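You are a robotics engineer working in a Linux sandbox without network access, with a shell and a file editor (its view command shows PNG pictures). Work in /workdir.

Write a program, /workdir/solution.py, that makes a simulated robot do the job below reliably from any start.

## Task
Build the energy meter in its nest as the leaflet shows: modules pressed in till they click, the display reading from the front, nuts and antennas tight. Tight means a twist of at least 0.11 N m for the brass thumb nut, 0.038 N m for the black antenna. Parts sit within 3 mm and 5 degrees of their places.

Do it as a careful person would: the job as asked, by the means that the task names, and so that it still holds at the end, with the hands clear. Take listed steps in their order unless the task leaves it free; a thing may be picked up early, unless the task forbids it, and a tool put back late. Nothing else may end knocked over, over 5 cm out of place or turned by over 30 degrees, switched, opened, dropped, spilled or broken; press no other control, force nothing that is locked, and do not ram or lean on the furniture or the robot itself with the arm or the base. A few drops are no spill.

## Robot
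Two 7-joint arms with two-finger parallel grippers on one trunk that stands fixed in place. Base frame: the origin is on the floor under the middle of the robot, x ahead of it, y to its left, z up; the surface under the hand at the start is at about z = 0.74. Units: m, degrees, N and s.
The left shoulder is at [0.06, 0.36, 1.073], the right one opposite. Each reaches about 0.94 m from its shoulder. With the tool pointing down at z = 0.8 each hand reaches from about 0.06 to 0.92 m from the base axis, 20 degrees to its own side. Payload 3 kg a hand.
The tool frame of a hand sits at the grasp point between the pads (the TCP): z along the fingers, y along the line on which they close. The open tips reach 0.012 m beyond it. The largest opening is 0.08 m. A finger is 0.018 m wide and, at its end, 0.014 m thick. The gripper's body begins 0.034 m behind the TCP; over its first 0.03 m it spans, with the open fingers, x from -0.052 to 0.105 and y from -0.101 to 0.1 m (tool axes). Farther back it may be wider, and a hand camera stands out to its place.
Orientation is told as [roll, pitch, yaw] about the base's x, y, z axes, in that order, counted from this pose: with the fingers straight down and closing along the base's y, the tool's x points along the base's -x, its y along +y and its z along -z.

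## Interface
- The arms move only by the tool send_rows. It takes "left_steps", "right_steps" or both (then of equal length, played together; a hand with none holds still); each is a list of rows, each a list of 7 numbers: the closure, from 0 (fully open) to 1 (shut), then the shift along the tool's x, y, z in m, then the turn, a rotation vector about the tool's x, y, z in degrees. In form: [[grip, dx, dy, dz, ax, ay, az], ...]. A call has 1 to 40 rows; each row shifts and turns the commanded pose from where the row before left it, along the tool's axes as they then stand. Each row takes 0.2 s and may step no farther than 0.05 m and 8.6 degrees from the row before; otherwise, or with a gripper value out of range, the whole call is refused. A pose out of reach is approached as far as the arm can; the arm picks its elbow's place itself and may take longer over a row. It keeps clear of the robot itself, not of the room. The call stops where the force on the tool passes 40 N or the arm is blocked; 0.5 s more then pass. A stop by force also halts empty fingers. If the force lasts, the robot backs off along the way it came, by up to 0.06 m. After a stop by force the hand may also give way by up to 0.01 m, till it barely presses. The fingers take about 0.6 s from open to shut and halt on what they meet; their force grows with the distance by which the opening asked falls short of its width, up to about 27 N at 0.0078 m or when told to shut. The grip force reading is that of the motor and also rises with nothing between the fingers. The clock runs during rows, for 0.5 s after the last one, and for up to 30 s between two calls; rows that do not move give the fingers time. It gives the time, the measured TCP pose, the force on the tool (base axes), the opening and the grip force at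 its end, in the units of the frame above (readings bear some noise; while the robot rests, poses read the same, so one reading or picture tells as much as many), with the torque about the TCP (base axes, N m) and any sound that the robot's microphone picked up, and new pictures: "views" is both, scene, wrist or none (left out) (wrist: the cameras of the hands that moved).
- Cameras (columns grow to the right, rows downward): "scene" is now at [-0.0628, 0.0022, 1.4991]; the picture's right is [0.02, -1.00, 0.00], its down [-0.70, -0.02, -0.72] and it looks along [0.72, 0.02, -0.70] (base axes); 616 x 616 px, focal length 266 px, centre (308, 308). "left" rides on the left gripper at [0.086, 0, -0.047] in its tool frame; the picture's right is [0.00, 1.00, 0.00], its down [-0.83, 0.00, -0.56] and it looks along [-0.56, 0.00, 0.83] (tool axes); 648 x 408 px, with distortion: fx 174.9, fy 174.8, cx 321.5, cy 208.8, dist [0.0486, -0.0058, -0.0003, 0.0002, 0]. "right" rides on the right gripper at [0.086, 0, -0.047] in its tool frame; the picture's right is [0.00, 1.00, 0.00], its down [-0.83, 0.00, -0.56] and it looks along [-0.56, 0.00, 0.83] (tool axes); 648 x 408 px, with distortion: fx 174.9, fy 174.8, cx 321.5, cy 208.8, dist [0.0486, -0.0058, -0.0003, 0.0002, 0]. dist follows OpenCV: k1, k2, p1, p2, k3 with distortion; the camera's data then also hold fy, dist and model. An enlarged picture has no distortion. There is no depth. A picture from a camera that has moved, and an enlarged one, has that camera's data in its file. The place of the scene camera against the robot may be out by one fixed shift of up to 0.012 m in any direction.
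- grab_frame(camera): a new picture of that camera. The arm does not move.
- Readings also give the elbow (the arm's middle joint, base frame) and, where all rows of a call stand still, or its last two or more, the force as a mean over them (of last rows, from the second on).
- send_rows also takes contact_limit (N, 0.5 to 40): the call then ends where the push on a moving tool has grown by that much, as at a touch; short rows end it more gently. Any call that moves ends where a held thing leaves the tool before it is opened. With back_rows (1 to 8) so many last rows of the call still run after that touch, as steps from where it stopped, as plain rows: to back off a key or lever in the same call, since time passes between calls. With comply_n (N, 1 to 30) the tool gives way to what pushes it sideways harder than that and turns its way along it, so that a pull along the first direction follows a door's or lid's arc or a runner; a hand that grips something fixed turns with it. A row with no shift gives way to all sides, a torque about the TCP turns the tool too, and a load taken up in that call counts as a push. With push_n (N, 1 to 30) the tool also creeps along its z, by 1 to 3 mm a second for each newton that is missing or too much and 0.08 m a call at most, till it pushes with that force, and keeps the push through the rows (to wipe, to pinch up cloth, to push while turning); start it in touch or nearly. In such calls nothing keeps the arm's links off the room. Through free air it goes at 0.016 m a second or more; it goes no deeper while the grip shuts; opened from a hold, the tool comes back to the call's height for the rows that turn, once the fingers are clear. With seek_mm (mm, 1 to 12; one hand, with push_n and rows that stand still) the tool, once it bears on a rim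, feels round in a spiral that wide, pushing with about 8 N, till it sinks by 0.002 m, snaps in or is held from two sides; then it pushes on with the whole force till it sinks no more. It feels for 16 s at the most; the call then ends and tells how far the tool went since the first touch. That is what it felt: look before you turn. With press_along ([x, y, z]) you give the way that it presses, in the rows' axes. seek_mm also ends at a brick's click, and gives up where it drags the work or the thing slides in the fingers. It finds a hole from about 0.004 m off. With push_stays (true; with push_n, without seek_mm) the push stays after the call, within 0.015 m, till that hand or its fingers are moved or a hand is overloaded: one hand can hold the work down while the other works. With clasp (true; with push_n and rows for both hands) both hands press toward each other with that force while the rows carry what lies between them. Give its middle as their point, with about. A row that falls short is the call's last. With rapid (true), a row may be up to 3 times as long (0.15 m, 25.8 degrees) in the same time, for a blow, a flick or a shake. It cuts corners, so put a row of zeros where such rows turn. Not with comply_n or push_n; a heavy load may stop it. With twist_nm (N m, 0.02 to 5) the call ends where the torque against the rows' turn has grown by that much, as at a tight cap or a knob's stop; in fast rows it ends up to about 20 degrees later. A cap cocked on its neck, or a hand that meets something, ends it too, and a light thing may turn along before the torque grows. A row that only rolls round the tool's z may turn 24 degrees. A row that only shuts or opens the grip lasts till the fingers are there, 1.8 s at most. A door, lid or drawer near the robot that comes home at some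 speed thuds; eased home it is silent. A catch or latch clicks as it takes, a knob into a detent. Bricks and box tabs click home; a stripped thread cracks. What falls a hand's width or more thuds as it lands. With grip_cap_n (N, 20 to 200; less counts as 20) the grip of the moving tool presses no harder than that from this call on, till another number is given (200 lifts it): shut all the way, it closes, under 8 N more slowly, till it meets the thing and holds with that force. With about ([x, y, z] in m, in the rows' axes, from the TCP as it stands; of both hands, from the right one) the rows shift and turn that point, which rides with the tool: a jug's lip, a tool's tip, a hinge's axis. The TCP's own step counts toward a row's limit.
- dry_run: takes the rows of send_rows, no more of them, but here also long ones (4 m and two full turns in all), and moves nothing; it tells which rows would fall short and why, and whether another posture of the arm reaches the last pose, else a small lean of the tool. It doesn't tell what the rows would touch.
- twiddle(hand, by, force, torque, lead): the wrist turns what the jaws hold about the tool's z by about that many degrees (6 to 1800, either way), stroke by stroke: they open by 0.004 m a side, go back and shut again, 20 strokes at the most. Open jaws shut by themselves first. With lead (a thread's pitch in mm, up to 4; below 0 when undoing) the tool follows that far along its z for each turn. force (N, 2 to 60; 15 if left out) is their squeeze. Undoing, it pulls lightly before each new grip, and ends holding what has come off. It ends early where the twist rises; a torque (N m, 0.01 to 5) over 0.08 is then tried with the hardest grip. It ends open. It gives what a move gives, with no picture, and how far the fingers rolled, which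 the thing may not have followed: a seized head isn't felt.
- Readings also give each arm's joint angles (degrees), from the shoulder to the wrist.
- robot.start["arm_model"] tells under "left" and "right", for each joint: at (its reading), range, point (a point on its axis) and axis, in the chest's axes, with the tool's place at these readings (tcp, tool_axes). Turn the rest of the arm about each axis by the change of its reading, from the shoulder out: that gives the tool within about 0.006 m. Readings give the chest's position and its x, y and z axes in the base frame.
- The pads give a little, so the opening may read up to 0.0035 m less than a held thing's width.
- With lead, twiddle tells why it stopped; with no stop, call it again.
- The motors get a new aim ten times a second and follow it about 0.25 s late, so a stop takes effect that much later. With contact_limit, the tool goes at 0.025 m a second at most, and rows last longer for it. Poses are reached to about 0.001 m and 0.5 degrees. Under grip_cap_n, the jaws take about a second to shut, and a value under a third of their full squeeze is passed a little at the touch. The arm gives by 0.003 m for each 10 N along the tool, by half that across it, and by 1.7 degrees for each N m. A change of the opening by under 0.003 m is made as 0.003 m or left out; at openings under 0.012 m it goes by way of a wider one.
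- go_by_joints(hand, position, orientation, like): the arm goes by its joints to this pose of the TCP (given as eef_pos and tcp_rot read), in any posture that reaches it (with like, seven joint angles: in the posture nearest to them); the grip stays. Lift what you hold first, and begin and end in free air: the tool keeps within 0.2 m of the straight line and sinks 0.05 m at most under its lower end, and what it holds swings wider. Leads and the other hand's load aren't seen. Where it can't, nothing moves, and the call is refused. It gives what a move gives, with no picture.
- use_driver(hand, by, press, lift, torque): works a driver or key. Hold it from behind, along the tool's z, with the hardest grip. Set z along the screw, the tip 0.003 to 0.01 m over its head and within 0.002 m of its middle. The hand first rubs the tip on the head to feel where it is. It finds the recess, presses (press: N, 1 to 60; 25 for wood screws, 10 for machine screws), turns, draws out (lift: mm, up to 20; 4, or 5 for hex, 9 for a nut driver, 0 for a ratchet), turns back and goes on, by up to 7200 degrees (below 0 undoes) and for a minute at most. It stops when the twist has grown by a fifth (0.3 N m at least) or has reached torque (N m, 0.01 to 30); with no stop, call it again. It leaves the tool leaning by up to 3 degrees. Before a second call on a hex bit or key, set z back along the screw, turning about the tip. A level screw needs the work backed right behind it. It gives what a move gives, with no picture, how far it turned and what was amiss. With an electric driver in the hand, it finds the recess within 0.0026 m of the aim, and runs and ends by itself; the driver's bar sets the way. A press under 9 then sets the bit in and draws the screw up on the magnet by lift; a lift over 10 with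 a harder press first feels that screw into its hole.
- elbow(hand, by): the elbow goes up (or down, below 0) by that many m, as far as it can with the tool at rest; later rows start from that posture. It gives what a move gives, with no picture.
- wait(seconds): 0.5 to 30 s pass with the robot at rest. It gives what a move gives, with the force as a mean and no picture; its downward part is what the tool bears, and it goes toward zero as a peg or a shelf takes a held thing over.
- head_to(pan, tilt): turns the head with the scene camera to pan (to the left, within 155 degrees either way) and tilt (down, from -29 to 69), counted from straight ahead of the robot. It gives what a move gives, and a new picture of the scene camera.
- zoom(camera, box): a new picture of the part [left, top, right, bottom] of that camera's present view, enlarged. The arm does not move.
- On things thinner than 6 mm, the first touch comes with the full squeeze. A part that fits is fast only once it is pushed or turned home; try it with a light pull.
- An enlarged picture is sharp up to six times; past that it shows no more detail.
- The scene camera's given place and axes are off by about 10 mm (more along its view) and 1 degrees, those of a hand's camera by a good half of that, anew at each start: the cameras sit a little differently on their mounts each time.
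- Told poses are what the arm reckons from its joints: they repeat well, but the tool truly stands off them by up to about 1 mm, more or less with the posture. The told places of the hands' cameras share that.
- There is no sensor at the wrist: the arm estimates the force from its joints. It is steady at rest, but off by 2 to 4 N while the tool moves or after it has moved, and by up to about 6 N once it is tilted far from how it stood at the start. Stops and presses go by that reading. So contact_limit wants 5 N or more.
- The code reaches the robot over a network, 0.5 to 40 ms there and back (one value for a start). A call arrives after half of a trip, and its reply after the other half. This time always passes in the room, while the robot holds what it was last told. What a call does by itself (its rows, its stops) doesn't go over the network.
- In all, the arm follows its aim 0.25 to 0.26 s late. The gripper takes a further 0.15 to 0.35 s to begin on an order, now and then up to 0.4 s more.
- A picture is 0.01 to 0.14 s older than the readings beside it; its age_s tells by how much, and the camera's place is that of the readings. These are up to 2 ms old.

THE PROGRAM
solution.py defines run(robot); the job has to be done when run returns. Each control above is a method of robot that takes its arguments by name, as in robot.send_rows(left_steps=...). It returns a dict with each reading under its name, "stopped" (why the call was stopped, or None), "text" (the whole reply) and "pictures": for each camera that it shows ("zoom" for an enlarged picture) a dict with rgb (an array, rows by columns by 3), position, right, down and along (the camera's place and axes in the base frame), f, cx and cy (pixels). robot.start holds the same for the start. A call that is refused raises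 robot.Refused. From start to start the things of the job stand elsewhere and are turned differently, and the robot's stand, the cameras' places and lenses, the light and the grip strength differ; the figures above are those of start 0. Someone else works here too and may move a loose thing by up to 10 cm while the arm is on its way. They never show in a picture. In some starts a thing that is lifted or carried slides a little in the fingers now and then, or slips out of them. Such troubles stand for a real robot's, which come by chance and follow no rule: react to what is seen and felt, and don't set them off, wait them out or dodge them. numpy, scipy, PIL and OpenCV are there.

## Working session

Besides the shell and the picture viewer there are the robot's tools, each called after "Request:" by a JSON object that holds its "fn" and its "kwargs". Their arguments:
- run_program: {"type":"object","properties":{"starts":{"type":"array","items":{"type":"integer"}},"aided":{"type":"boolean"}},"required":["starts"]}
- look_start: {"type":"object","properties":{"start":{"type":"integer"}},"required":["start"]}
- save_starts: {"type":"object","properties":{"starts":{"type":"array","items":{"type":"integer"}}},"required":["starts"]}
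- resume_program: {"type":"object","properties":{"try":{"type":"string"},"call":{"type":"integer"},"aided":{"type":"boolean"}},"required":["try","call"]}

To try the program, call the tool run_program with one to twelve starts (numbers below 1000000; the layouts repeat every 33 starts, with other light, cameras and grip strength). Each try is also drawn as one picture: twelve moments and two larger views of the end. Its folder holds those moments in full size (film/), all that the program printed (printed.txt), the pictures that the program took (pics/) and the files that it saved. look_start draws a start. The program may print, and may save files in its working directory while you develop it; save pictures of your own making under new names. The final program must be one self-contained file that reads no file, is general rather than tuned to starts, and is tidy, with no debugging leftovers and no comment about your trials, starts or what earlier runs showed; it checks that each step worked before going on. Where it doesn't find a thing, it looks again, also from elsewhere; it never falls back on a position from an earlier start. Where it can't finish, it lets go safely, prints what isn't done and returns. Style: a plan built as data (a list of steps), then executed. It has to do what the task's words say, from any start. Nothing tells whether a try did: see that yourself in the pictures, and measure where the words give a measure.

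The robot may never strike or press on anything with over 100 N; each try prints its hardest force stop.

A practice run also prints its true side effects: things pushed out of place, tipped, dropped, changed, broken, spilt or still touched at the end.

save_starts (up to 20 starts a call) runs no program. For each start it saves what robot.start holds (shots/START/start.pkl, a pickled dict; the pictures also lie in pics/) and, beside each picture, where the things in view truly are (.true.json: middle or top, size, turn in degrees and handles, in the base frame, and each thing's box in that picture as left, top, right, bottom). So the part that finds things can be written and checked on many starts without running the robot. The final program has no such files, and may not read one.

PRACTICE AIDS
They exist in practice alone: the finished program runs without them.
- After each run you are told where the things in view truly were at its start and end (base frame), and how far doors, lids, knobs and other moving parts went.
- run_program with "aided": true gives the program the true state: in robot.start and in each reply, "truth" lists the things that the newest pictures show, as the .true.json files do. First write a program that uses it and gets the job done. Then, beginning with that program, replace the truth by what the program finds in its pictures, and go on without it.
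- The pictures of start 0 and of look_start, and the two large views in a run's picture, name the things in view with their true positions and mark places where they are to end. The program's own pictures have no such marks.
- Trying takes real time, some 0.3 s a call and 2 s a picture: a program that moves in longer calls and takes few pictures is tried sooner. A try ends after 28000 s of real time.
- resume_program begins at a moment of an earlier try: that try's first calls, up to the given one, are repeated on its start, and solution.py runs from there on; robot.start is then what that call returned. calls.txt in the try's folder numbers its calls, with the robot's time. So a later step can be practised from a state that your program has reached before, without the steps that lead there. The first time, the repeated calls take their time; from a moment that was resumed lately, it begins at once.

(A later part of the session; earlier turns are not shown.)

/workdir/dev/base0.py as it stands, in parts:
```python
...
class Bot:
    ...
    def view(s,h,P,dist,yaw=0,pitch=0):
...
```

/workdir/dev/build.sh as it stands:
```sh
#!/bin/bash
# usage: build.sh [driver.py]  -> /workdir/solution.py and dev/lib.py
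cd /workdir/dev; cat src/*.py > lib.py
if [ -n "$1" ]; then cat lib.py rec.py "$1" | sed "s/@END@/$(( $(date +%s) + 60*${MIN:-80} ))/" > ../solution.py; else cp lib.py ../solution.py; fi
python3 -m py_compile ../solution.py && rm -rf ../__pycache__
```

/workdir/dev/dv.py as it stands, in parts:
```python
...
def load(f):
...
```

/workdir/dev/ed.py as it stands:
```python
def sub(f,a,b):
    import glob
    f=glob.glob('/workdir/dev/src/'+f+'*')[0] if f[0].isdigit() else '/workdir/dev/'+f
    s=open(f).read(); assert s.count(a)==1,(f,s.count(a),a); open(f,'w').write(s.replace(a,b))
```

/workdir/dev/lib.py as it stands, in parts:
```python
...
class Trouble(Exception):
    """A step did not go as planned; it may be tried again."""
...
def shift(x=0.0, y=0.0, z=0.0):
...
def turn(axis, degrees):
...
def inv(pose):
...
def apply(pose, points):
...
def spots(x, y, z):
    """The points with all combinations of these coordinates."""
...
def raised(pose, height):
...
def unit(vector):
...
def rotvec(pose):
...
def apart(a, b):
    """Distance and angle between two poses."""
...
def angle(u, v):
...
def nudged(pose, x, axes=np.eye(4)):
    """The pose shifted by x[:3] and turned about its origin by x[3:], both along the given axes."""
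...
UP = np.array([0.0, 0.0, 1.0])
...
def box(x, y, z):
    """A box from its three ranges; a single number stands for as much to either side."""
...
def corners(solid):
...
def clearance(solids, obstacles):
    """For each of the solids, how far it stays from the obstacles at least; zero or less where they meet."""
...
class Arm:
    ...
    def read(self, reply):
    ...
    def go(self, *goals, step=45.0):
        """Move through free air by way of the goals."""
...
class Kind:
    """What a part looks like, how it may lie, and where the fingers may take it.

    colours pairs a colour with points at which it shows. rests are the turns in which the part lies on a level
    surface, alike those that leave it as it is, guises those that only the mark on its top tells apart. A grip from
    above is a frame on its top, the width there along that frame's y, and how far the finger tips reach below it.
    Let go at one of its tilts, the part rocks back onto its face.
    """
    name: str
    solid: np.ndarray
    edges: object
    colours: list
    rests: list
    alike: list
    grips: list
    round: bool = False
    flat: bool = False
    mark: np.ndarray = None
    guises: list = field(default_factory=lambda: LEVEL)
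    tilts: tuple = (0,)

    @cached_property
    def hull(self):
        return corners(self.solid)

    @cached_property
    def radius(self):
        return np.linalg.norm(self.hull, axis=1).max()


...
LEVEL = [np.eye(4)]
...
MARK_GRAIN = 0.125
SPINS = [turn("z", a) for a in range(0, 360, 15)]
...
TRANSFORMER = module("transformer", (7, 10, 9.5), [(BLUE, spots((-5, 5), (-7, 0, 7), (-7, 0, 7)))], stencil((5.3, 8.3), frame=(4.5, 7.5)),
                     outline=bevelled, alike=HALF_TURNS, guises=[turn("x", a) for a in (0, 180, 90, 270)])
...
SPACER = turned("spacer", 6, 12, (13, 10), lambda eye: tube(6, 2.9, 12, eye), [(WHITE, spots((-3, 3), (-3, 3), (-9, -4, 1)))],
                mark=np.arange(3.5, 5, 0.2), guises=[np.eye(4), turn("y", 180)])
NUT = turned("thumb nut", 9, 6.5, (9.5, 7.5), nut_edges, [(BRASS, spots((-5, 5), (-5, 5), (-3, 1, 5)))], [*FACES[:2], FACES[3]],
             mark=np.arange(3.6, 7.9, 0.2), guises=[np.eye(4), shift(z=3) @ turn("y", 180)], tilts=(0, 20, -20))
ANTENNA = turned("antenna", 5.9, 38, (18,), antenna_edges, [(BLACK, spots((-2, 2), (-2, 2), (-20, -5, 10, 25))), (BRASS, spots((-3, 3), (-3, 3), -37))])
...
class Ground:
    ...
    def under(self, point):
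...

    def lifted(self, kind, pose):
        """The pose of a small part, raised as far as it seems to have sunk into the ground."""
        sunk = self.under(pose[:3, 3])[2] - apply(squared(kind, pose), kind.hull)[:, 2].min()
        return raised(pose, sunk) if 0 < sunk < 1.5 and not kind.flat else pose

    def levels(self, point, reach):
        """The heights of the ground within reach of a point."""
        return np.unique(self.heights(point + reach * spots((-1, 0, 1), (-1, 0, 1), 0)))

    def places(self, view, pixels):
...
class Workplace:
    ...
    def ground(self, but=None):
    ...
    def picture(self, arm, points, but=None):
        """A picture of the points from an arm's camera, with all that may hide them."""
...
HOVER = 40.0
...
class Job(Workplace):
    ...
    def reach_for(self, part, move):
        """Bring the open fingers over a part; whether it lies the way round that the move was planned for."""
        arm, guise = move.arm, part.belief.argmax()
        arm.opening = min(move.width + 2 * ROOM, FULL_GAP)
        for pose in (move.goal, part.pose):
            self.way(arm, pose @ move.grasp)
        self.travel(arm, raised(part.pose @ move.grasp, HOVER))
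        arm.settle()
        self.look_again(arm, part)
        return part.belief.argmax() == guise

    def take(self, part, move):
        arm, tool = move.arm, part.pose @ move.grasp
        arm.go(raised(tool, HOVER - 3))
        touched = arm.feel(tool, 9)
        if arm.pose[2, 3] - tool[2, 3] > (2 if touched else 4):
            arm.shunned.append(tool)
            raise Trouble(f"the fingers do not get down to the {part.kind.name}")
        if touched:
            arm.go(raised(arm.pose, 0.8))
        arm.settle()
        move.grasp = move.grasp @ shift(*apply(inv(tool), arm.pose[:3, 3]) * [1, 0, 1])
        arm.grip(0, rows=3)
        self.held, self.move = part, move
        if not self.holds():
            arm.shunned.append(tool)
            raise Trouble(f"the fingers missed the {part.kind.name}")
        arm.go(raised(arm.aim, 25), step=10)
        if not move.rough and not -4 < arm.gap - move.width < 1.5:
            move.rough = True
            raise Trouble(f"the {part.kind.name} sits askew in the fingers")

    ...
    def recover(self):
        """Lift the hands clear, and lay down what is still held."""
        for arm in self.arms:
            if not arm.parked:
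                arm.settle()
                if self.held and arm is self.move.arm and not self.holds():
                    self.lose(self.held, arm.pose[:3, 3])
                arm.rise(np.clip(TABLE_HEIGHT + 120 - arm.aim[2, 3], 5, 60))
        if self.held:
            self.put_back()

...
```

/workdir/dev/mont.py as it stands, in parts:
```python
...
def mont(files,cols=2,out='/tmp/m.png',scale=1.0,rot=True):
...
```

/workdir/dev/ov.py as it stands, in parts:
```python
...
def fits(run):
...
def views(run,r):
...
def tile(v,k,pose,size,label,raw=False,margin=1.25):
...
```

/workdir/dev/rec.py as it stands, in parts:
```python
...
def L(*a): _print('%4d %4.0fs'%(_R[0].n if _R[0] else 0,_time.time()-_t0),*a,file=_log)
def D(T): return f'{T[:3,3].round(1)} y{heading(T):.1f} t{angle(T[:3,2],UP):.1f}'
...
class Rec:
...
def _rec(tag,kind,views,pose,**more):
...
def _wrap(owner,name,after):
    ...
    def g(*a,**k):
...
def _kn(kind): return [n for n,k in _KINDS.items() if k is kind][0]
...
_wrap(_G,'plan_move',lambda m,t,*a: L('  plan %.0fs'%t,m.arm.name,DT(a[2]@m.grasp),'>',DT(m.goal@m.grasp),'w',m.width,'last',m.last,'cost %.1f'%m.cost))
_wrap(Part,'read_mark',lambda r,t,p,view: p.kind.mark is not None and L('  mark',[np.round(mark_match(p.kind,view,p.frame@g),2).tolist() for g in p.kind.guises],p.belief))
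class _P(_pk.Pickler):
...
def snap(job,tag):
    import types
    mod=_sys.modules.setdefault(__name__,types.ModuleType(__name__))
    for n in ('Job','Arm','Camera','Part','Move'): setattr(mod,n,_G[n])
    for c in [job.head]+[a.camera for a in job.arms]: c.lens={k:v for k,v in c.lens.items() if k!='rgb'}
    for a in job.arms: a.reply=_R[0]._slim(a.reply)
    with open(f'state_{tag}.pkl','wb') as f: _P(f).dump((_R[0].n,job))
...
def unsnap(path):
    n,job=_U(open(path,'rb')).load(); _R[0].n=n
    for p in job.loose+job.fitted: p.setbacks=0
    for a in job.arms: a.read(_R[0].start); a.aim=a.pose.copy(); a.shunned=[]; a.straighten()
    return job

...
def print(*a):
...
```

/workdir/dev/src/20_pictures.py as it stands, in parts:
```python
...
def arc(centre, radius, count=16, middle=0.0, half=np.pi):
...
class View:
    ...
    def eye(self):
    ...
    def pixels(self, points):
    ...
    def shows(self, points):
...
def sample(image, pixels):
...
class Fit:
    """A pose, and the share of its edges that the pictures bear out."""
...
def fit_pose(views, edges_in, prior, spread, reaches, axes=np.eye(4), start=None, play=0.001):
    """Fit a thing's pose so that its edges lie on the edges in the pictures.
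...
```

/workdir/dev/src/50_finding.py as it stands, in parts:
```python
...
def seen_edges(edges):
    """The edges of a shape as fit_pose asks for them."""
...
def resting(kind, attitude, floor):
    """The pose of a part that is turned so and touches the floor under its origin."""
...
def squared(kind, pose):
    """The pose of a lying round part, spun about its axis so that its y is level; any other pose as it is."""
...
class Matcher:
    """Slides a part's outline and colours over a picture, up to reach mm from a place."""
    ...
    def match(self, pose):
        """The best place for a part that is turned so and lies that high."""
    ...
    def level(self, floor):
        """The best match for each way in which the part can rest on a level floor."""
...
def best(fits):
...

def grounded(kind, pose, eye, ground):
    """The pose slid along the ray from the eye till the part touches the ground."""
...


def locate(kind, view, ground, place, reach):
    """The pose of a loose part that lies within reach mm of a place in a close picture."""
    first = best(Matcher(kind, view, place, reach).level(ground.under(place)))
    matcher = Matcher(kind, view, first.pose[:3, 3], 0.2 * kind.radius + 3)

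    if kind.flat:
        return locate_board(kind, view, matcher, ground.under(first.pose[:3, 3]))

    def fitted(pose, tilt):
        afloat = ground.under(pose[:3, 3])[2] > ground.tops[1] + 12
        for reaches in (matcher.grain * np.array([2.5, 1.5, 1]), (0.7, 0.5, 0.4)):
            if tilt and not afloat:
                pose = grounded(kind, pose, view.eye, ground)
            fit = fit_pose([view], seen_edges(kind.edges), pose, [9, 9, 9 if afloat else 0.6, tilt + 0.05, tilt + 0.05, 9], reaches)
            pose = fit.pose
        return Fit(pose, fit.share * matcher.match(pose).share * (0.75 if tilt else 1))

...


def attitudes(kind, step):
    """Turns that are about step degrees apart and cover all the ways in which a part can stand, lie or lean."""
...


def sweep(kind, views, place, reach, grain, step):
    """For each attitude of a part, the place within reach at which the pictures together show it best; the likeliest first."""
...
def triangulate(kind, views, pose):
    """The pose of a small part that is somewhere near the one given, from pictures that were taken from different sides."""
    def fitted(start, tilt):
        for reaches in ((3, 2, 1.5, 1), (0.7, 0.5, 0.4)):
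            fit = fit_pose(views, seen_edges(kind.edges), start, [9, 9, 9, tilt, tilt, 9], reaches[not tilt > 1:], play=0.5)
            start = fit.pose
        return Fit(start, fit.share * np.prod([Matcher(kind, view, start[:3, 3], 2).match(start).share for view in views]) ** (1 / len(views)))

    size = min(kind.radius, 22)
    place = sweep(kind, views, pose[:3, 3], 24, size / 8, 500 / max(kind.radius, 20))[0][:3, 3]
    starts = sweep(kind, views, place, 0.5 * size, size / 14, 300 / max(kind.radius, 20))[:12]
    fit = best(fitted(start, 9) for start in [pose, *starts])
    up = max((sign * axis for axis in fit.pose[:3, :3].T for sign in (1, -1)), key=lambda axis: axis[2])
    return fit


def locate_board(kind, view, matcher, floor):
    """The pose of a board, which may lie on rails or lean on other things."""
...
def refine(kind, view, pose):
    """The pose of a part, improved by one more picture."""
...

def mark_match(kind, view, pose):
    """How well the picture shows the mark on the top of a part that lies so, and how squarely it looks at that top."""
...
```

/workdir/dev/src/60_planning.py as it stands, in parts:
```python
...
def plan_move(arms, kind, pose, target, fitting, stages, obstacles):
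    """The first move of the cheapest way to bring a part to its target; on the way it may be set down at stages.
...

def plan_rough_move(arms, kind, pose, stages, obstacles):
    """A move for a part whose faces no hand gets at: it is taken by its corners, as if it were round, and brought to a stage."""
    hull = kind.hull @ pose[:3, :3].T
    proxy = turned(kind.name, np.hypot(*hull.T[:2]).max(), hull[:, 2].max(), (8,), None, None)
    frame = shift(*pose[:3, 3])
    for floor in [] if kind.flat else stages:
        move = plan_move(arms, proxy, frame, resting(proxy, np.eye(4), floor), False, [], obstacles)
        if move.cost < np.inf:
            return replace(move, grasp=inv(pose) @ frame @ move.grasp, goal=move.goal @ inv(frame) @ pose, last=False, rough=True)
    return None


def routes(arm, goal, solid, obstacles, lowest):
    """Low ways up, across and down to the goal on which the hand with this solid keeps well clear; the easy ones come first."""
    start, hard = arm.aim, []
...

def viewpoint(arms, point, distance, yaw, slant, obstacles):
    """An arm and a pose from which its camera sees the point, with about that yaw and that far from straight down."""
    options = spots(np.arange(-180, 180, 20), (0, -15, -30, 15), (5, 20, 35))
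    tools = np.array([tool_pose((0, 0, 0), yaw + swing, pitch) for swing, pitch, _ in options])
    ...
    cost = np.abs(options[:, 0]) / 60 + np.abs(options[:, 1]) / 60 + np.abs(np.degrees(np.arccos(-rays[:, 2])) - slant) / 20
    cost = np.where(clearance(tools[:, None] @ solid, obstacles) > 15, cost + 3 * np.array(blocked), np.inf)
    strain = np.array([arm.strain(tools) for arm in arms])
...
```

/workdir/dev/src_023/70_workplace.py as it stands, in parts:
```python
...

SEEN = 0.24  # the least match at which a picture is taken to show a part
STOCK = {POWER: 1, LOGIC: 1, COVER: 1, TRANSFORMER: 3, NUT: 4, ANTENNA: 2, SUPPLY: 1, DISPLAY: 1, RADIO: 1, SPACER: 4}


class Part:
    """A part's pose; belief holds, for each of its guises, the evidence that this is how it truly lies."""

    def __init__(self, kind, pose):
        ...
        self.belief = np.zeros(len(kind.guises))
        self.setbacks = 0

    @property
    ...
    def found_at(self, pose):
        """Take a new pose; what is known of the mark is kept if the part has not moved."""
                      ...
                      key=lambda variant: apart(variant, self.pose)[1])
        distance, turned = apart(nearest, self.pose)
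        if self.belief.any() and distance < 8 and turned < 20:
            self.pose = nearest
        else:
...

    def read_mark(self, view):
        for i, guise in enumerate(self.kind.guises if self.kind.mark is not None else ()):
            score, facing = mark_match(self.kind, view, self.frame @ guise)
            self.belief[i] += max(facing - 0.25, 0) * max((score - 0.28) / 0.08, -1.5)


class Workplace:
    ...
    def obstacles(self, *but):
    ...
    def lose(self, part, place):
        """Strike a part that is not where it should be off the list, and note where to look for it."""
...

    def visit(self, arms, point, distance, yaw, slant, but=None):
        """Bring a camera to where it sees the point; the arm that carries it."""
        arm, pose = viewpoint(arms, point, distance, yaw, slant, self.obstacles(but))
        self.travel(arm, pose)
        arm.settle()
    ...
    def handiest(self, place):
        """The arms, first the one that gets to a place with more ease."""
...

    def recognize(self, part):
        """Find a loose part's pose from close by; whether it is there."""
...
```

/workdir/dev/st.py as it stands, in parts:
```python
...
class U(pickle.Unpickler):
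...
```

View /tmp/m.png

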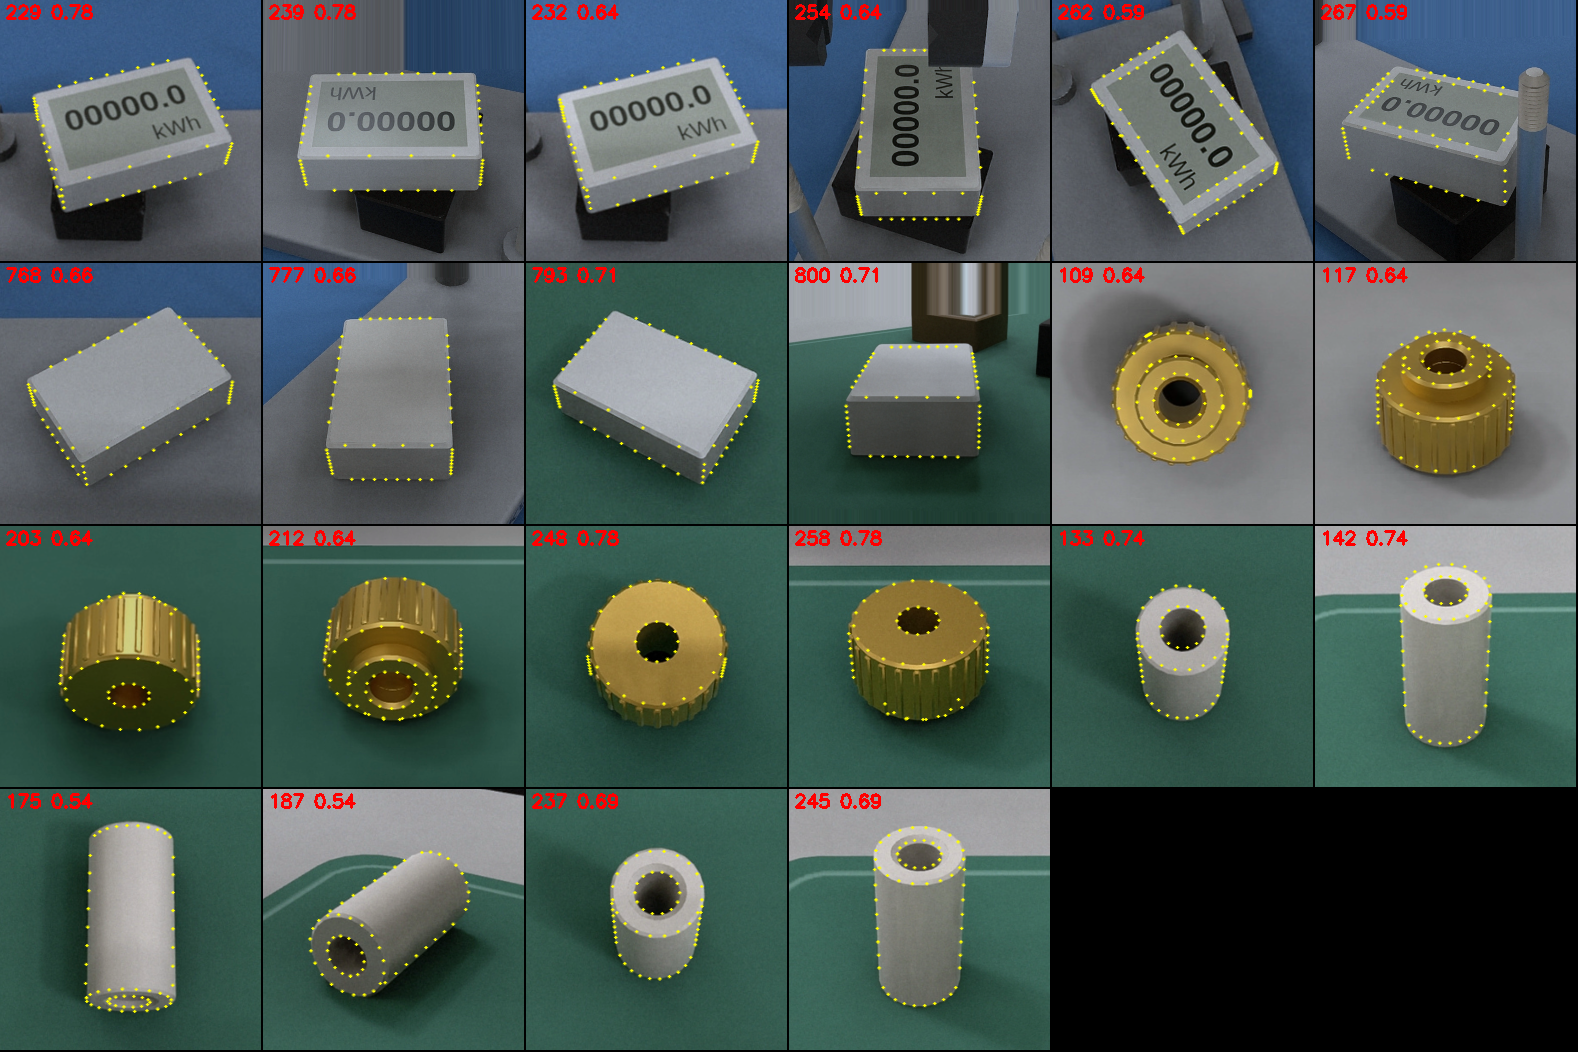

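```bash
cd /workdir/dev; cat > e2.py <<'E'
from ed import sub
import re
s=open('src/50_finding.py').read()
a=s.index('def grounded('); b=s.index('def attitudes(')
s=s[:a]+'''def locate(kind, view, ground, place, reach):
    """The pose of a loose part that rests within reach mm of a place in a close picture."""
    def fitted(pose):
        pose = fit_pose([view], seen_edges(kind.edges), pose, spread, matcher.grain * np.array([2.5, 1.5, 1])).pose
        fit = fit_pose([view], seen_edges(kind.edges), pose, spread, (0.7, 0.5, 0.4))
        return Fit(fit.pose, fit.share * matcher.match(fit.pose).share)

    place = best(Matcher(kind, view, place, reach).level(ground.under(place))).pose[:3, 3]
    matcher, spread = Matcher(kind, view, place, 0.2 * kind.radius + 3), [9, 9, 0.6, 0.05, 0.05, 9]
    if kind.flat:
        return locate_board(kind, view, matcher, ground.under(place))
    starts = [fit.pose for fit in matcher.level(ground.under(place))]
    return best(map(fitted, starts + [pose @ turn("x", 90) for pose in starts if kind is TRANSFORMER and abs(pose[2, 0]) > 0.9]))


'''+s[b:]
open('src/50_finding.py','w').write(s)
sub('50','''    def fitted(start, tilt):
        for reaches in ((3, 2, 1.5, 1), (0.7, 0.5, 0.4)):
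            fit = fit_pose(views, seen_edges(kind.edges), start, [9, 9, 9, tilt, tilt, 9], reaches[not tilt > 1:], play=0.5)
            start = fit.pose
        return Fit(start, fit.share * np.prod([Matcher(kind, view, start[:3, 3], 2).match(start).share for view in views]) ** (1 / len(views)))
''','''    def fitted(start):
        fit = fit_pose(views, seen_edges(kind.edges), start, 6 * [9], (3, 2, 1.5, 1, 0.7, 0.5, 0.4), play=0.5)
        matches = [Matcher(kind, view, fit.pose[:3, 3], 2).match(fit.pose).share for view in views]
        return Fit(fit.pose, fit.share * np.prod(matches) ** (1 / len(views)))
''')
sub('50','''    starts = sweep(kind, views, place, 0.5 * size, size / 14, 300 / max(kind.radius, 20))[:12]
    fit = best(fitted(start, 9) for start in [pose, *starts])
    up = max((sign * axis for axis in fit.pose[:3, :3].T for sign in (1, -1)), key=lambda axis: axis[2])
    return fit
''','''    return best(map(fitted, [pose, *sweep(kind, views, place, 0.5 * size, size / 14, 300 / max(kind.radius, 20))[:12]]))
''')
sub('45','''    def lifted(self, kind, pose):
        """The pose of a small part, raised as far as it seems to have sunk into the ground."""
        sunk = self.under(pose[:3, 3])[2] - apply(squared(kind, pose), kind.hull)[:, 2].min()
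        return raised(pose, sunk) if 0 < sunk < 1.5 and not kind.flat else pose

    def levels(self, point, reach):
        """The heights of the ground within reach of a point."""
        return np.unique(self.heights(point + reach * spots((-1, 0, 1), (-1, 0, 1), 0)))
''','''    def settled(self, kind, pose):
        """The pose of a small part, made level if it nearly is, and then set on the ground if it nearly lies there."""
        up = max(np.vstack([axes := squared(kind, pose)[:3, :3].T, -axes]), key=lambda axis: axis[2])
        if kind.flat or angle(up, UP) > 4.5:
            return pose
        pose = nudged(pose, np.r_[0, 0, 0, unit(np.cross(up, UP)) * angle(up, UP)])
        sunk = self.under(pose[:3, 3])[2] - apply(squared(kind, pose), kind.hull)[:, 2].min()
        return raised(pose, sunk) if -2 < sunk < 3.5 else pose

    def plain(self, point):
        """Whether there is nothing but the table, or nothing but the mat, round a point."""
        heights = self.heights(point + 12 * spots((-1, 0, 1), (-1, 0, 1), 0))
        return np.ptp(heights) == 0 and heights[0] <= self.tops[1]
''')
E
python3 e2.py; ./build.sh
cat > t_pl.py <<'E'
from ov import *
import collections
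def rough(kind,view,pose,q=60):
    top=pose@shift(0,0,kind.hull[:,2].max())
    ring=kind.mark[:,None,None]*arc((0,0,0),1,24)[:,:3]
    points=apply(top,spots(*2*[np.arange(-0.9,1,0.3)],0)[:,None,None]+ring)
    tones=sample(view.tones,view.pixels(points)).mean(-1)
    return np.percentile(np.ptp(tones,axis=1),q,axis=1).min(), unit(view.eye-top[:3,3])@top[:3,2]
if __name__=='__main__':
  for run,k in (('023_start0',NUT),('023_start13',SPACER)):
    for tag in ('up','down','lying'):
        R=[r for r in fits(run) if r['tag']==tag]; vs=[views(run,r)[0] for r in R]; P=triangulate(k,vs,R[0]['pose']).pose
        for v in vs:
            p=refine(k,v,P).pose
            print(k.name,tag,'tilt %.0f'%angle(P[:3,2],UP),[[np.round(rough(k,v,p@g,q)[0],2).item() for q in (50,70,85)]+[round(rough(k,v,p@g)[1].item(),2)] for g in k.guises if rough(k,v,p@g)[1]>0.2])
  S=collections.defaultdict(list)
  for run in ['021_start1','021_start2','021_start3','022_start0','022_start5','022_start8','023_start1','023_start4','023_start7','023_start10','020_start0','020_start3','020_start6']:
    try: F=fits(run)
    except Exception: continue
    for r in F:
        if r['tag'] in('locate','refine') and r['kind'] in('NUT','SPACER') and r['share']>.4 and abs(r['pose'][2,2])>.99:
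            k=getattr(lib,r['kind']); v=views(run,r)[0]; p=r['pose'] if r['pose'][2,2]>0 else r['pose']@turn('y',180)
            S[k.name,r['tag']].append([rough(k,v,p,q)[0] for q in (50,70,85)])
  for k in S: print(k,len(S[k]),np.percentile(S[k],[10,50,90,97,100],axis=0).T.round(2).tolist())
E
./p t_pl.py
```

```text
thumb nut up tilt 0 [[0.27000001072883606, 0.30000001192092896, 0.3799999952316284, 0.95]]
thumb nut up tilt 0 [[0.25, 0.27000001072883606, 0.28999999165534973, 1.0]]
thumb nut up tilt 0 [[0.20999999344348907, 0.23000000417232513, 0.25, 0.65]]
thumb nut up tilt 0 [[0.23000000417232513, 0.2800000011920929, 0.33000001311302185, 0.43]]
thumb nut down tilt 180 [[2.490000009536743, 2.809999942779541, 3.0199999809265137, 0.99]]
thumb nut down tilt 180 [[1.2100000381469727, 1.5199999809265137, 2.059999942779541, 0.99]]
thumb nut down tilt 180 [[1.75, 2.0999999046325684, 5.119999885559082, 0.63]]
thumb nut down tilt 180 [[3.259999990463257, 3.7699999809265137, 4.110000133514404, 0.43]]
thumb nut lying tilt 90 [[0.11999999731779099, 0.14000000059604645, 0.17000000178813934, 0.57]]
thumb nut lying tilt 90 []
thumb nut lying tilt 90 [[2.119999885559082, 2.759999990463257, 3.359999895095825, 0.73]]
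thumb nut lying tilt 90 []
spacer up tilt 180 [[0.10999999940395355, 0.11999999731779099, 0.14000000059604645, 0.94]]
spacer up tilt 180 [[0.10000000149011612, 0.11999999731779099, 0.12999999523162842, 0.96]]
spacer up tilt 180 [[0.07999999821186066, 0.10999999940395355, 0.12999999523162842, 0.62]]
spacer up tilt 180 [[0.10000000149011612, 0.17000000178813934, 0.1899999976158142, 0.36]]
spacer down tilt 0 [[0.4099999964237213, 1.0399999618530273, 1.590000033378601, 0.95]]
spacer down tilt 0 [[0.7200000286102295, 1.399999976158142, 1.8600000143051147, 0.96]]
spacer down tilt 0 [[0.4000000059604645, 0.550000011920929, 1.0499999523162842, 0.63]]
spacer down tilt 0 [[0.7599999904632568, 1.5, 2.2100000381469727, 0.38]]
spacer lying tilt 92 [[1.0299999713897705, 1.440000057220459, 1.6200000047683716, 0.28]]
spacer lying tilt 92 []
spacer lying tilt 92 [[0.11999999731779099, 0.15000000596046448, 0.18000000715255737, 0.65]]
spacer lying tilt 92 [[0.14000000059604645, 0.17000000178813934, 0.18000000715255737, 0.7]]
('spacer', 'locate') 45 [[0.05, 0.07, 0.1, 0.35, 0.84], [0.06, 0.09, 0.12, 0.45, 1.15], [0.08, 0.11, 0.19, 0.59, 1.74]]
('spacer', 'refine') 59 [[0.07, 0.11, 0.34, 0.38, 0.58], [0.09, 0.13, 0.46, 0.54, 0.94], [0.12, 0.17, 0.74, 0.96, 1.68]]
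('thumb nut', 'locate') 5 [[0.2, 0.25, 0.29, 0.3, 0.3], [0.25, 0.28, 0.34, 0.35, 0.36], [0.28, 0.31, 0.46, 0.52, 0.55]]
('thumb nut', 'refine') 10 [[0.16, 0.25, 0.32, 0.33, 0.33], [0.23, 0.34, 0.39, 0.39, 0.4], [0.26, 0.39, 0.46, 0.46, 0.46]]
```

```bash
cd /workdir/dev; cat > t_pl2.py <<'E'
from t_pl import *
ims=[];out=[]
for d in sorted(glob.glob('/workdir/runs/02[0-3]_*')):
    run=d.split('/')[-1]
    if run in('023_start13',): continue
    try: F=fits(run)
    except Exception: continue
    for r in F:
        if r['tag'] in('locate','refine') and r['kind'] in('SPACER',) and r['share']>.4 and abs(r['pose'][2,2])>.99 and r['pose'][2,3]<768:
            k=getattr(lib,r['kind']); v=views(run,r)[0]; p=r['pose'] if r['pose'][2,2]>0 else r['pose']@turn('y',180)
            x=rough(k,v,p,85)[0]; out.append(x)
            if x>.3: ims.append((x,tile(v,k,p,200,f"{run[1:3]}.{run[9:]} {r['n']} {x:.2f}",True)))
print(len(out),np.percentile(out,[10,50,80,90,95]))
mont([i for _,i in sorted(ims,key=lambda e:-e[0])][:24],8,rot=False)
E
./p t_pl2.py
```

```text
122 [0.09 0.12 0.16 0.18 0.23]
```

View /tmp/m.png

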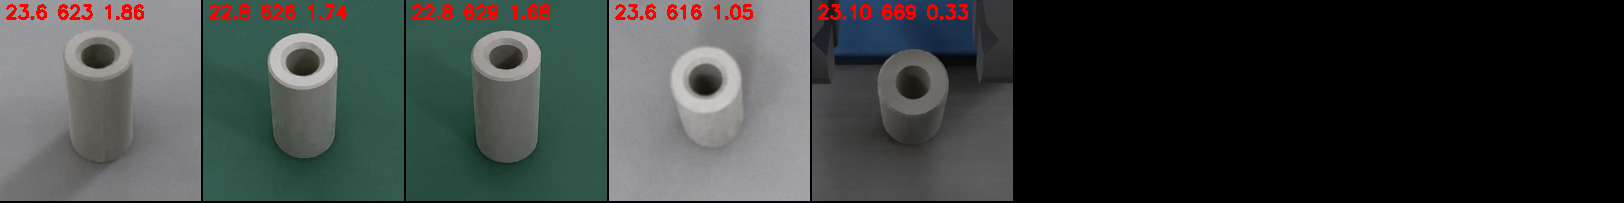

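```bash
cd /workdir/dev; cat > e3.py <<'E'
from ed import sub
s=open('src/50_finding.py').read()
a=s.index('def mark_match(')
s=s[:a]+'''def mark_evidence(kind, view, pose):
    """How strongly what the picture shows of a part's top speaks for, or against, its lying so."""
    top = pose @ shift(0, 0, kind.hull[:, 2].max())
    if kind.round:
        points = apply(top, spots(*2 * [np.arange(-0.9, 1, 0.3)], 0)[:, None, None] + kind.mark[:, None, None] * arc((0, 0, 0), 1, 24)[:, :3])
    else:
        height, width = np.array(kind.mark.shape) + 20
        x, y = np.meshgrid(np.arange(width) - width / 2, height / 2 - np.arange(height))
        points = apply(top, np.stack([x, y, 0 * x], -1) * MARK_GRAIN)
    facing = unit(view.eye - top[:3, 3]) @ top[:3, 2] * view.shows(points.reshape(-1, 3)[::61]).mean() ** 2
    if facing < 0.25:
        return 0.0
    face = sample(view.tones, view.pixels(points)).mean(-1)
    if kind.round:
        score = min(2 * np.log(0.1 * kind.hull[:, 0].max() / (np.percentile(np.ptp(face, axis=1), 85, axis=1).min() + 0.01)), 2)
    else:
        face = cv2.GaussianBlur(face, (0, 0), 1)
        ink = cv2.GaussianBlur(np.abs(face - ndimage.median_filter(face, footprint=np.indices((33, 33)).sum(0) % 5 == 0)), (0, 0), 2)
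        score = (cv2.matchTemplate(ink, kind.mark, cv2.TM_CCOEFF_NORMED).max() - 0.28) / 0.08
    return (facing - 0.25) * max(score, -1.5)


'''
open('src/50_finding.py','w').write(s)
sub('40','''guises those that only the mark on its top tells apart. A grip from
    above is a frame on its top, the width there along that frame's y, and how far the finger tips reach below it.
    Let go at one of its tilts, the part rocks back onto its face.''','''guises those that only the mark on its top tells apart; the mark
    of a round part is a row of radii at which its top is plain. A grip from above is a frame on its top, the width
    there along that frame's y, and how far the finger tips reach below it. Let go at one of its tilts, the part rocks
    back onto its face.''')
sub('70','''SEEN = 0.24  # the least match at which a picture is taken to show a part
''','''SEEN = 0.24  # the least match at which a picture is taken to show a part
CLEAR = 0.52  # the least match at which one picture is enough to tell how a small part lies
''')
sub('70','''    """A part's pose; belief holds, for each of its guises, the evidence that this is how it truly lies."""
''','''    """A part's pose and its latest close pictures; belief holds, for each of its guises, the evidence that it lies so."""
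''')
sub('70','''        self.setbacks = 0
''','''        self.views, self.setbacks = [], 0
''')
sub('70','''        distance, turned = apart(nearest, self.pose)
        if self.belief.any() and distance < 8 and turned < 20:
''','''        if self.kind.round:
            nearest = nearest @ turn("z", rotvec(inv(nearest) @ self.pose)[2])
        distance, turned = apart(nearest, self.pose)
        if self.belief.any() == (len(self.belief) > 1) and distance < 8 and turned < 20:
''')
sub('70','''    def read_mark(self, view):
        for i, guise in enumerate(self.kind.guises if self.kind.mark is not None else ()):
            score, facing = mark_match(self.kind, view, self.frame @ guise)
            self.belief[i] += max(facing - 0.25, 0) * max((score - 0.28) / 0.08, -1.5)
''','''    def read_mark(self, *views):
        if self.kind.mark is not None:
            self.belief += [sum(mark_evidence(self.kind, view, self.frame @ guise) for view in views) for guise in self.kind.guises]
''')
sub('70','''    def visit(self, arms, point, distance, yaw, slant, but=None):
        """Bring a camera to where it sees the point; the arm that carries it."""
        arm, pose = viewpoint(arms, point, distance, yaw, slant, self.obstacles(but))
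''','''    def visit(self, arms, point, distance, yaw, slant, but=None, earlier=()):
        """Bring a camera to where it sees the point, and from another side than the earlier views; the arm that carries it."""
        arm, pose = viewpoint(arms, point, distance, yaw, slant, self.obstacles(but), earlier)
''')
s=open('src/70_workplace.py').read()
a=s.index('    def recognize(')
s=s[:a]+'''    def regard(self, part, place, slant):
        """Take one more close picture of the place where a loose part is thought to be."""
        arm = self.visit(self.handiest(place), place, 130 + part.kind.radius, 70 * self.attempt, slant, part, part.views)
        part.views.append(self.picture(arm, corners(shift(*place) @ box(*3 * [0.8 * part.kind.radius + 14])), part))

    def recognize(self, part):
        """Find a loose part's pose from close by, in doubt from two sides; whether it is there."""
        kind, ground, least = part.kind, self.ground(part), SEEN
        self.regard(part, part.pose[:3, 3], 45 if kind is ANTENNA else 28)
        fit = locate(kind, part.views[0], ground, part.pose[:3, 3], 14)
        if not kind.flat and (0.05 < fit.share < CLEAR or not ground.plain(fit.pose[:3, 3])):
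            self.regard(part, fit.pose[:3, 3], 35)
            fit, least = triangulate(kind, part.views, fit.pose), 1.3 * SEEN
        if fit.share < least:
            return False
        part.found_at(fit.pose)
        part.read_mark(*part.views)
        part.pose = ground.settled(kind, part.pose)
        return True

    def inspect(self, part):
        """Find a loose part's pose, and the side with its mark."""
        if not part.views and not self.recognize(part):
            self.lose(part, part.pose[:3, 3])
            raise Trouble(f"the {part.kind.name} is not where it was seen")
        for i in np.argsort(-part.belief, kind="stable"):
            top, place = (part.frame @ part.kind.guises[i])[:3, 2], part.pose[:3, 3]
            if not part.sure and abs(top[2]) < 0.7:
                yaw = np.degrees(np.arctan2(-top[1], -top[0]))
                self.look_again(self.visit(self.handiest(place), place, 130 + part.kind.radius, yaw, 52, part), part)

    def close_up(self, arm, part):
        return self.picture(arm, corners(part.pose @ box(*(np.abs(part.kind.hull).max(0) + 7))), part)

    def look_again(self, arm, part):
        """Improve what is known of a loose part by a picture from where the arm rests."""
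        part.views = [*part.views[:2], view := self.close_up(arm, part)]
        fit = refine(part.look, view, part.pose)
        if doubt := SEEN / 3 < fit.share < CLEAR and not part.kind.flat:
            fit = triangulate(part.kind, part.views, part.pose)
        if fit.share < SEEN:
            self.lose(part, part.pose[:3, 3])
            raise Trouble(f"the {part.kind.name} has been moved")
        if doubt:
            part.found_at(fit.pose)
        else:
            part.pose = fit.pose
        part.read_mark(*part.views[0 if doubt else -1:])
        part.pose = self.ground(part).settled(part.kind, part.pose)


'''
open('src/70_workplace.py','w').write(s)
sub('60','''def viewpoint(arms, point, distance, yaw, slant, obstacles):
    """An arm and a pose from which its camera sees the point, with about that yaw and that far from straight down."""
''','''def viewpoint(arms, point, distance, yaw, slant, obstacles, earlier):
    """An arm and a pose from which its camera sees the point: with about that yaw and slant, and unlike the earlier views."""
''')
sub('60','''    cost = np.where(clearance(tools[:, None] @ solid''','''    cost += sum(np.maximum(50 - angle(rays, point - view.eye), 0) / 10 for view in earlier)
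    cost = np.where(clearance(tools[:, None] @ solid''')
sub('60','slant, obstacles)\n\n','slant, obstacles, earlier)\n\n')
sub('80','''whether it lies the way round that the move was planned for."""
        arm, guise = move.arm, part.belief.argmax()
''','''whether it lies the way that the move was planned for."""
        arm, planned = move.arm, part.pose
''')
sub('80','''        return part.belief.argmax() == guise
''','''        return np.all(np.array(apart(planned, part.pose)) < (10 if part.kind.flat else 5, 8))
''')
sub('80','''        arm, tool = move.arm, part.pose @ move.grasp
        arm.go(raised(tool, HOVER - 3))''','''        arm, tool, part.views = move.arm, part.pose @ move.grasp, []
        arm.go(raised(tool, HOVER - 3))''')
sub('80','''        """Lift the hands clear, and lay down what is still held."""
''','''        """Lift the hands clear, and lay down what is still held."""
        for part in self.loose:
            part.views = []
''')
s=open('src/60_planning.py').read()
a=s.index('def plan_rough_move('); b=s.index('def routes(')
s=s[:a]+'''def plan_rough_move(arms, kind, pose, stages, obstacles):
    """A move for a part whose faces no hand gets at: it is taken anyhow, as if it were round, and brought to a stage."""
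    hull = kind.hull @ pose[:3, :3].T
    radius, half = np.hypot(*hull.T[:2]).max(), hull[:, 2].max()
    grips = [(shift(z=half) @ turn("x", roll), 2 * radius, bite) for roll in (0, 8, -8, 16, -16) for bite in (8.5, 6.5)]
    proxy, frame = Kind(kind.name, np.array([box(radius, radius, half)]), None, None, LEVEL, SPINS, grips, flat=True), shift(*pose[:3, 3])
    for floor in [] if kind.flat else stages:
        move = plan_move(arms, proxy, frame, resting(proxy, np.eye(4), floor), False, [], obstacles)
        if move.cost < np.inf:
            return replace(move, grasp=inv(pose) @ frame @ move.grasp, goal=move.goal @ inv(frame) @ pose, last=False, rough=True)
    return None


'''+s[b:]
open('src/60_planning.py','w').write(s)
# recorder
sub('rec.py','''_wrap(Part,'read_mark',lambda r,t,p,view: p.kind.mark is not None and L('  mark',[np.round(mark_match(p.kind,view,p.frame@g),2).tolist() for g in p.kind.guises],p.belief))''',
'''_wrap(Part,'read_mark',lambda r,t,p,*v: p.kind.mark is not None and L('  mark',p.belief))
_wrap(_G,'triangulate',lambda r,t,kind,views,pose: (L('  TRI',kind.name,len(views),'%.2f'%r.share,D(r.pose),'moved',(r.pose-pose)[:3,3],'%.0fs'%t),_rec('tri',_kn(kind),views,r.pose,prior=pose,share=r.share)))''')
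sub('rec.py','''    for a in job.arms: a.reply=''','''    for p in job.loose+job.fitted: p.views=[]
    for a in job.arms: a.reply=''')
sub('rec.py','''p.setbacks=0
''','''p.setbacks=0; p.views=[]
''')
sub('st.py','p.setbacks=0','p.setbacks=0; p.views=[]')
E
python3 e3.py; ./build.sh; tail -c 300 src/60*; head -c 200 src/70*; cat smoke.py
```

```text
 np.inf)
    a, i = np.unravel_index(cost.argmin(), cost.shape)
    if cost[a, i] < np.inf:
        return arms[a], tools[i]
    if distance > 350:
        raise Trouble("no hand's camera gets a view of the place")
    return viewpoint(arms, point, 1.25 * distance, yaw, slant, obstacles, earlier)


# ---------------------------------------------------------------- keeping track of the workplace

SEEN = 0.24  # the least match at which a picture is taken to show a part
CLEAR = 0.52  # the least m# replays the recorded replies of a run against solution.py as far as the calls go alike (crash test only)
import pickle,runpy,os,sys,glob,numpy as np
os.makedirs('/tmp/smoke',exist_ok=True); os.chdir('/tmp/smoke')
st=pickle.load(open('/workdir/shots/0/start.pkl','rb'))
class R:
    start=st
    class Refused(Exception): pass
    def __getattr__(s,n):
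        def f(**k): raise s.Refused('smoke '+n)
        return f
runpy.run_path('/workdir/solution.py')['run'](R())
print(open('log.txt').read()[-1500:] if os.path.exists('log.txt') else '')
```

```bash
cd /workdir/dev; python3 - <<'E'
from ed import sub
sub('70','if self.belief.any() == (len(self.belief) > 1) and distance < 8','if distance < 8')
E
./build.sh
cat > t_pair.py <<'E'
from ov import *
from st import state
import time
cv2.setNumThreads(1)
out=[]
for run in sys.argv[2:]:
    F=fits(run); snaps=[]
    for f in glob.glob(f'/workdir/runs/{run}/state_*.pkl'):
        import st
        n,job=st.U(open(f,'rb')).load(); snaps.append((n,job))
    seen=set()
    for i,r in enumerate(F):
        if r['tag']!='locate' or r['kind'] in('POWER','LOGIC','COVER'): continue
        k=getattr(lib,r['kind']); nxt=[q for q in F[i+1:i+4] if q['tag']=='refine' and q['kind'].replace('PLATED','TRANSFORMER')==r['kind'] and q['n']<r['n']+22 and np.linalg.norm(q['prior'][:3,3]-r['pose'][:3,3])<6]
        key=(r['kind'],tuple((r['pose'][:2,3]/6).round()))
        if key in seen or (not nxt and r['share']<.2): continue
        seen.add(key)
        job=max((s for s in snaps if s[0]<=r['n']),key=lambda s:s[0])[1]; g=job.ground(); v=views(run,r)[0]
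        f=locate(k,v,g,r['place'],14); e=dict(run=run,n=r['n'],kind=r['kind'],old=r['share'],one=f,plain=g.plain(f.pose[:3,3]),oldpose=r['pose'])
        if nxt:
            w=views(run,nxt[0])[0]; e['m']=nxt[0]['n']; e['ref']=refine(k,w,f.pose)
            if k.round or min(f.share,e['ref'].share)<.62 or not e['plain']: e['tri']=triangulate(k,[v,w],f.pose); e['rays']=angle(v.eye-f.pose[:3,3],w.eye-f.pose[:3,3]); e['set']=g.settled(k,e['tri'].pose)
        out.append(e)
    pickle.dump(out,open(sys.argv[1],'wb'))
E
export OMP_NUM_THREADS=1 OPENBLAS_NUM_THREADS=1; time ( ./p t_pair.py /tmp/pa.pkl 023_start{0,2,13,7,5,1} 022_start8 & ./p t_pair.py /tmp/pb.pkl 023_start{12,3,6,10,4} 022_start{0,5}; wait )
```

```text
real	3m56.732s
user	6m41.413s
sys	0m0.944s
```

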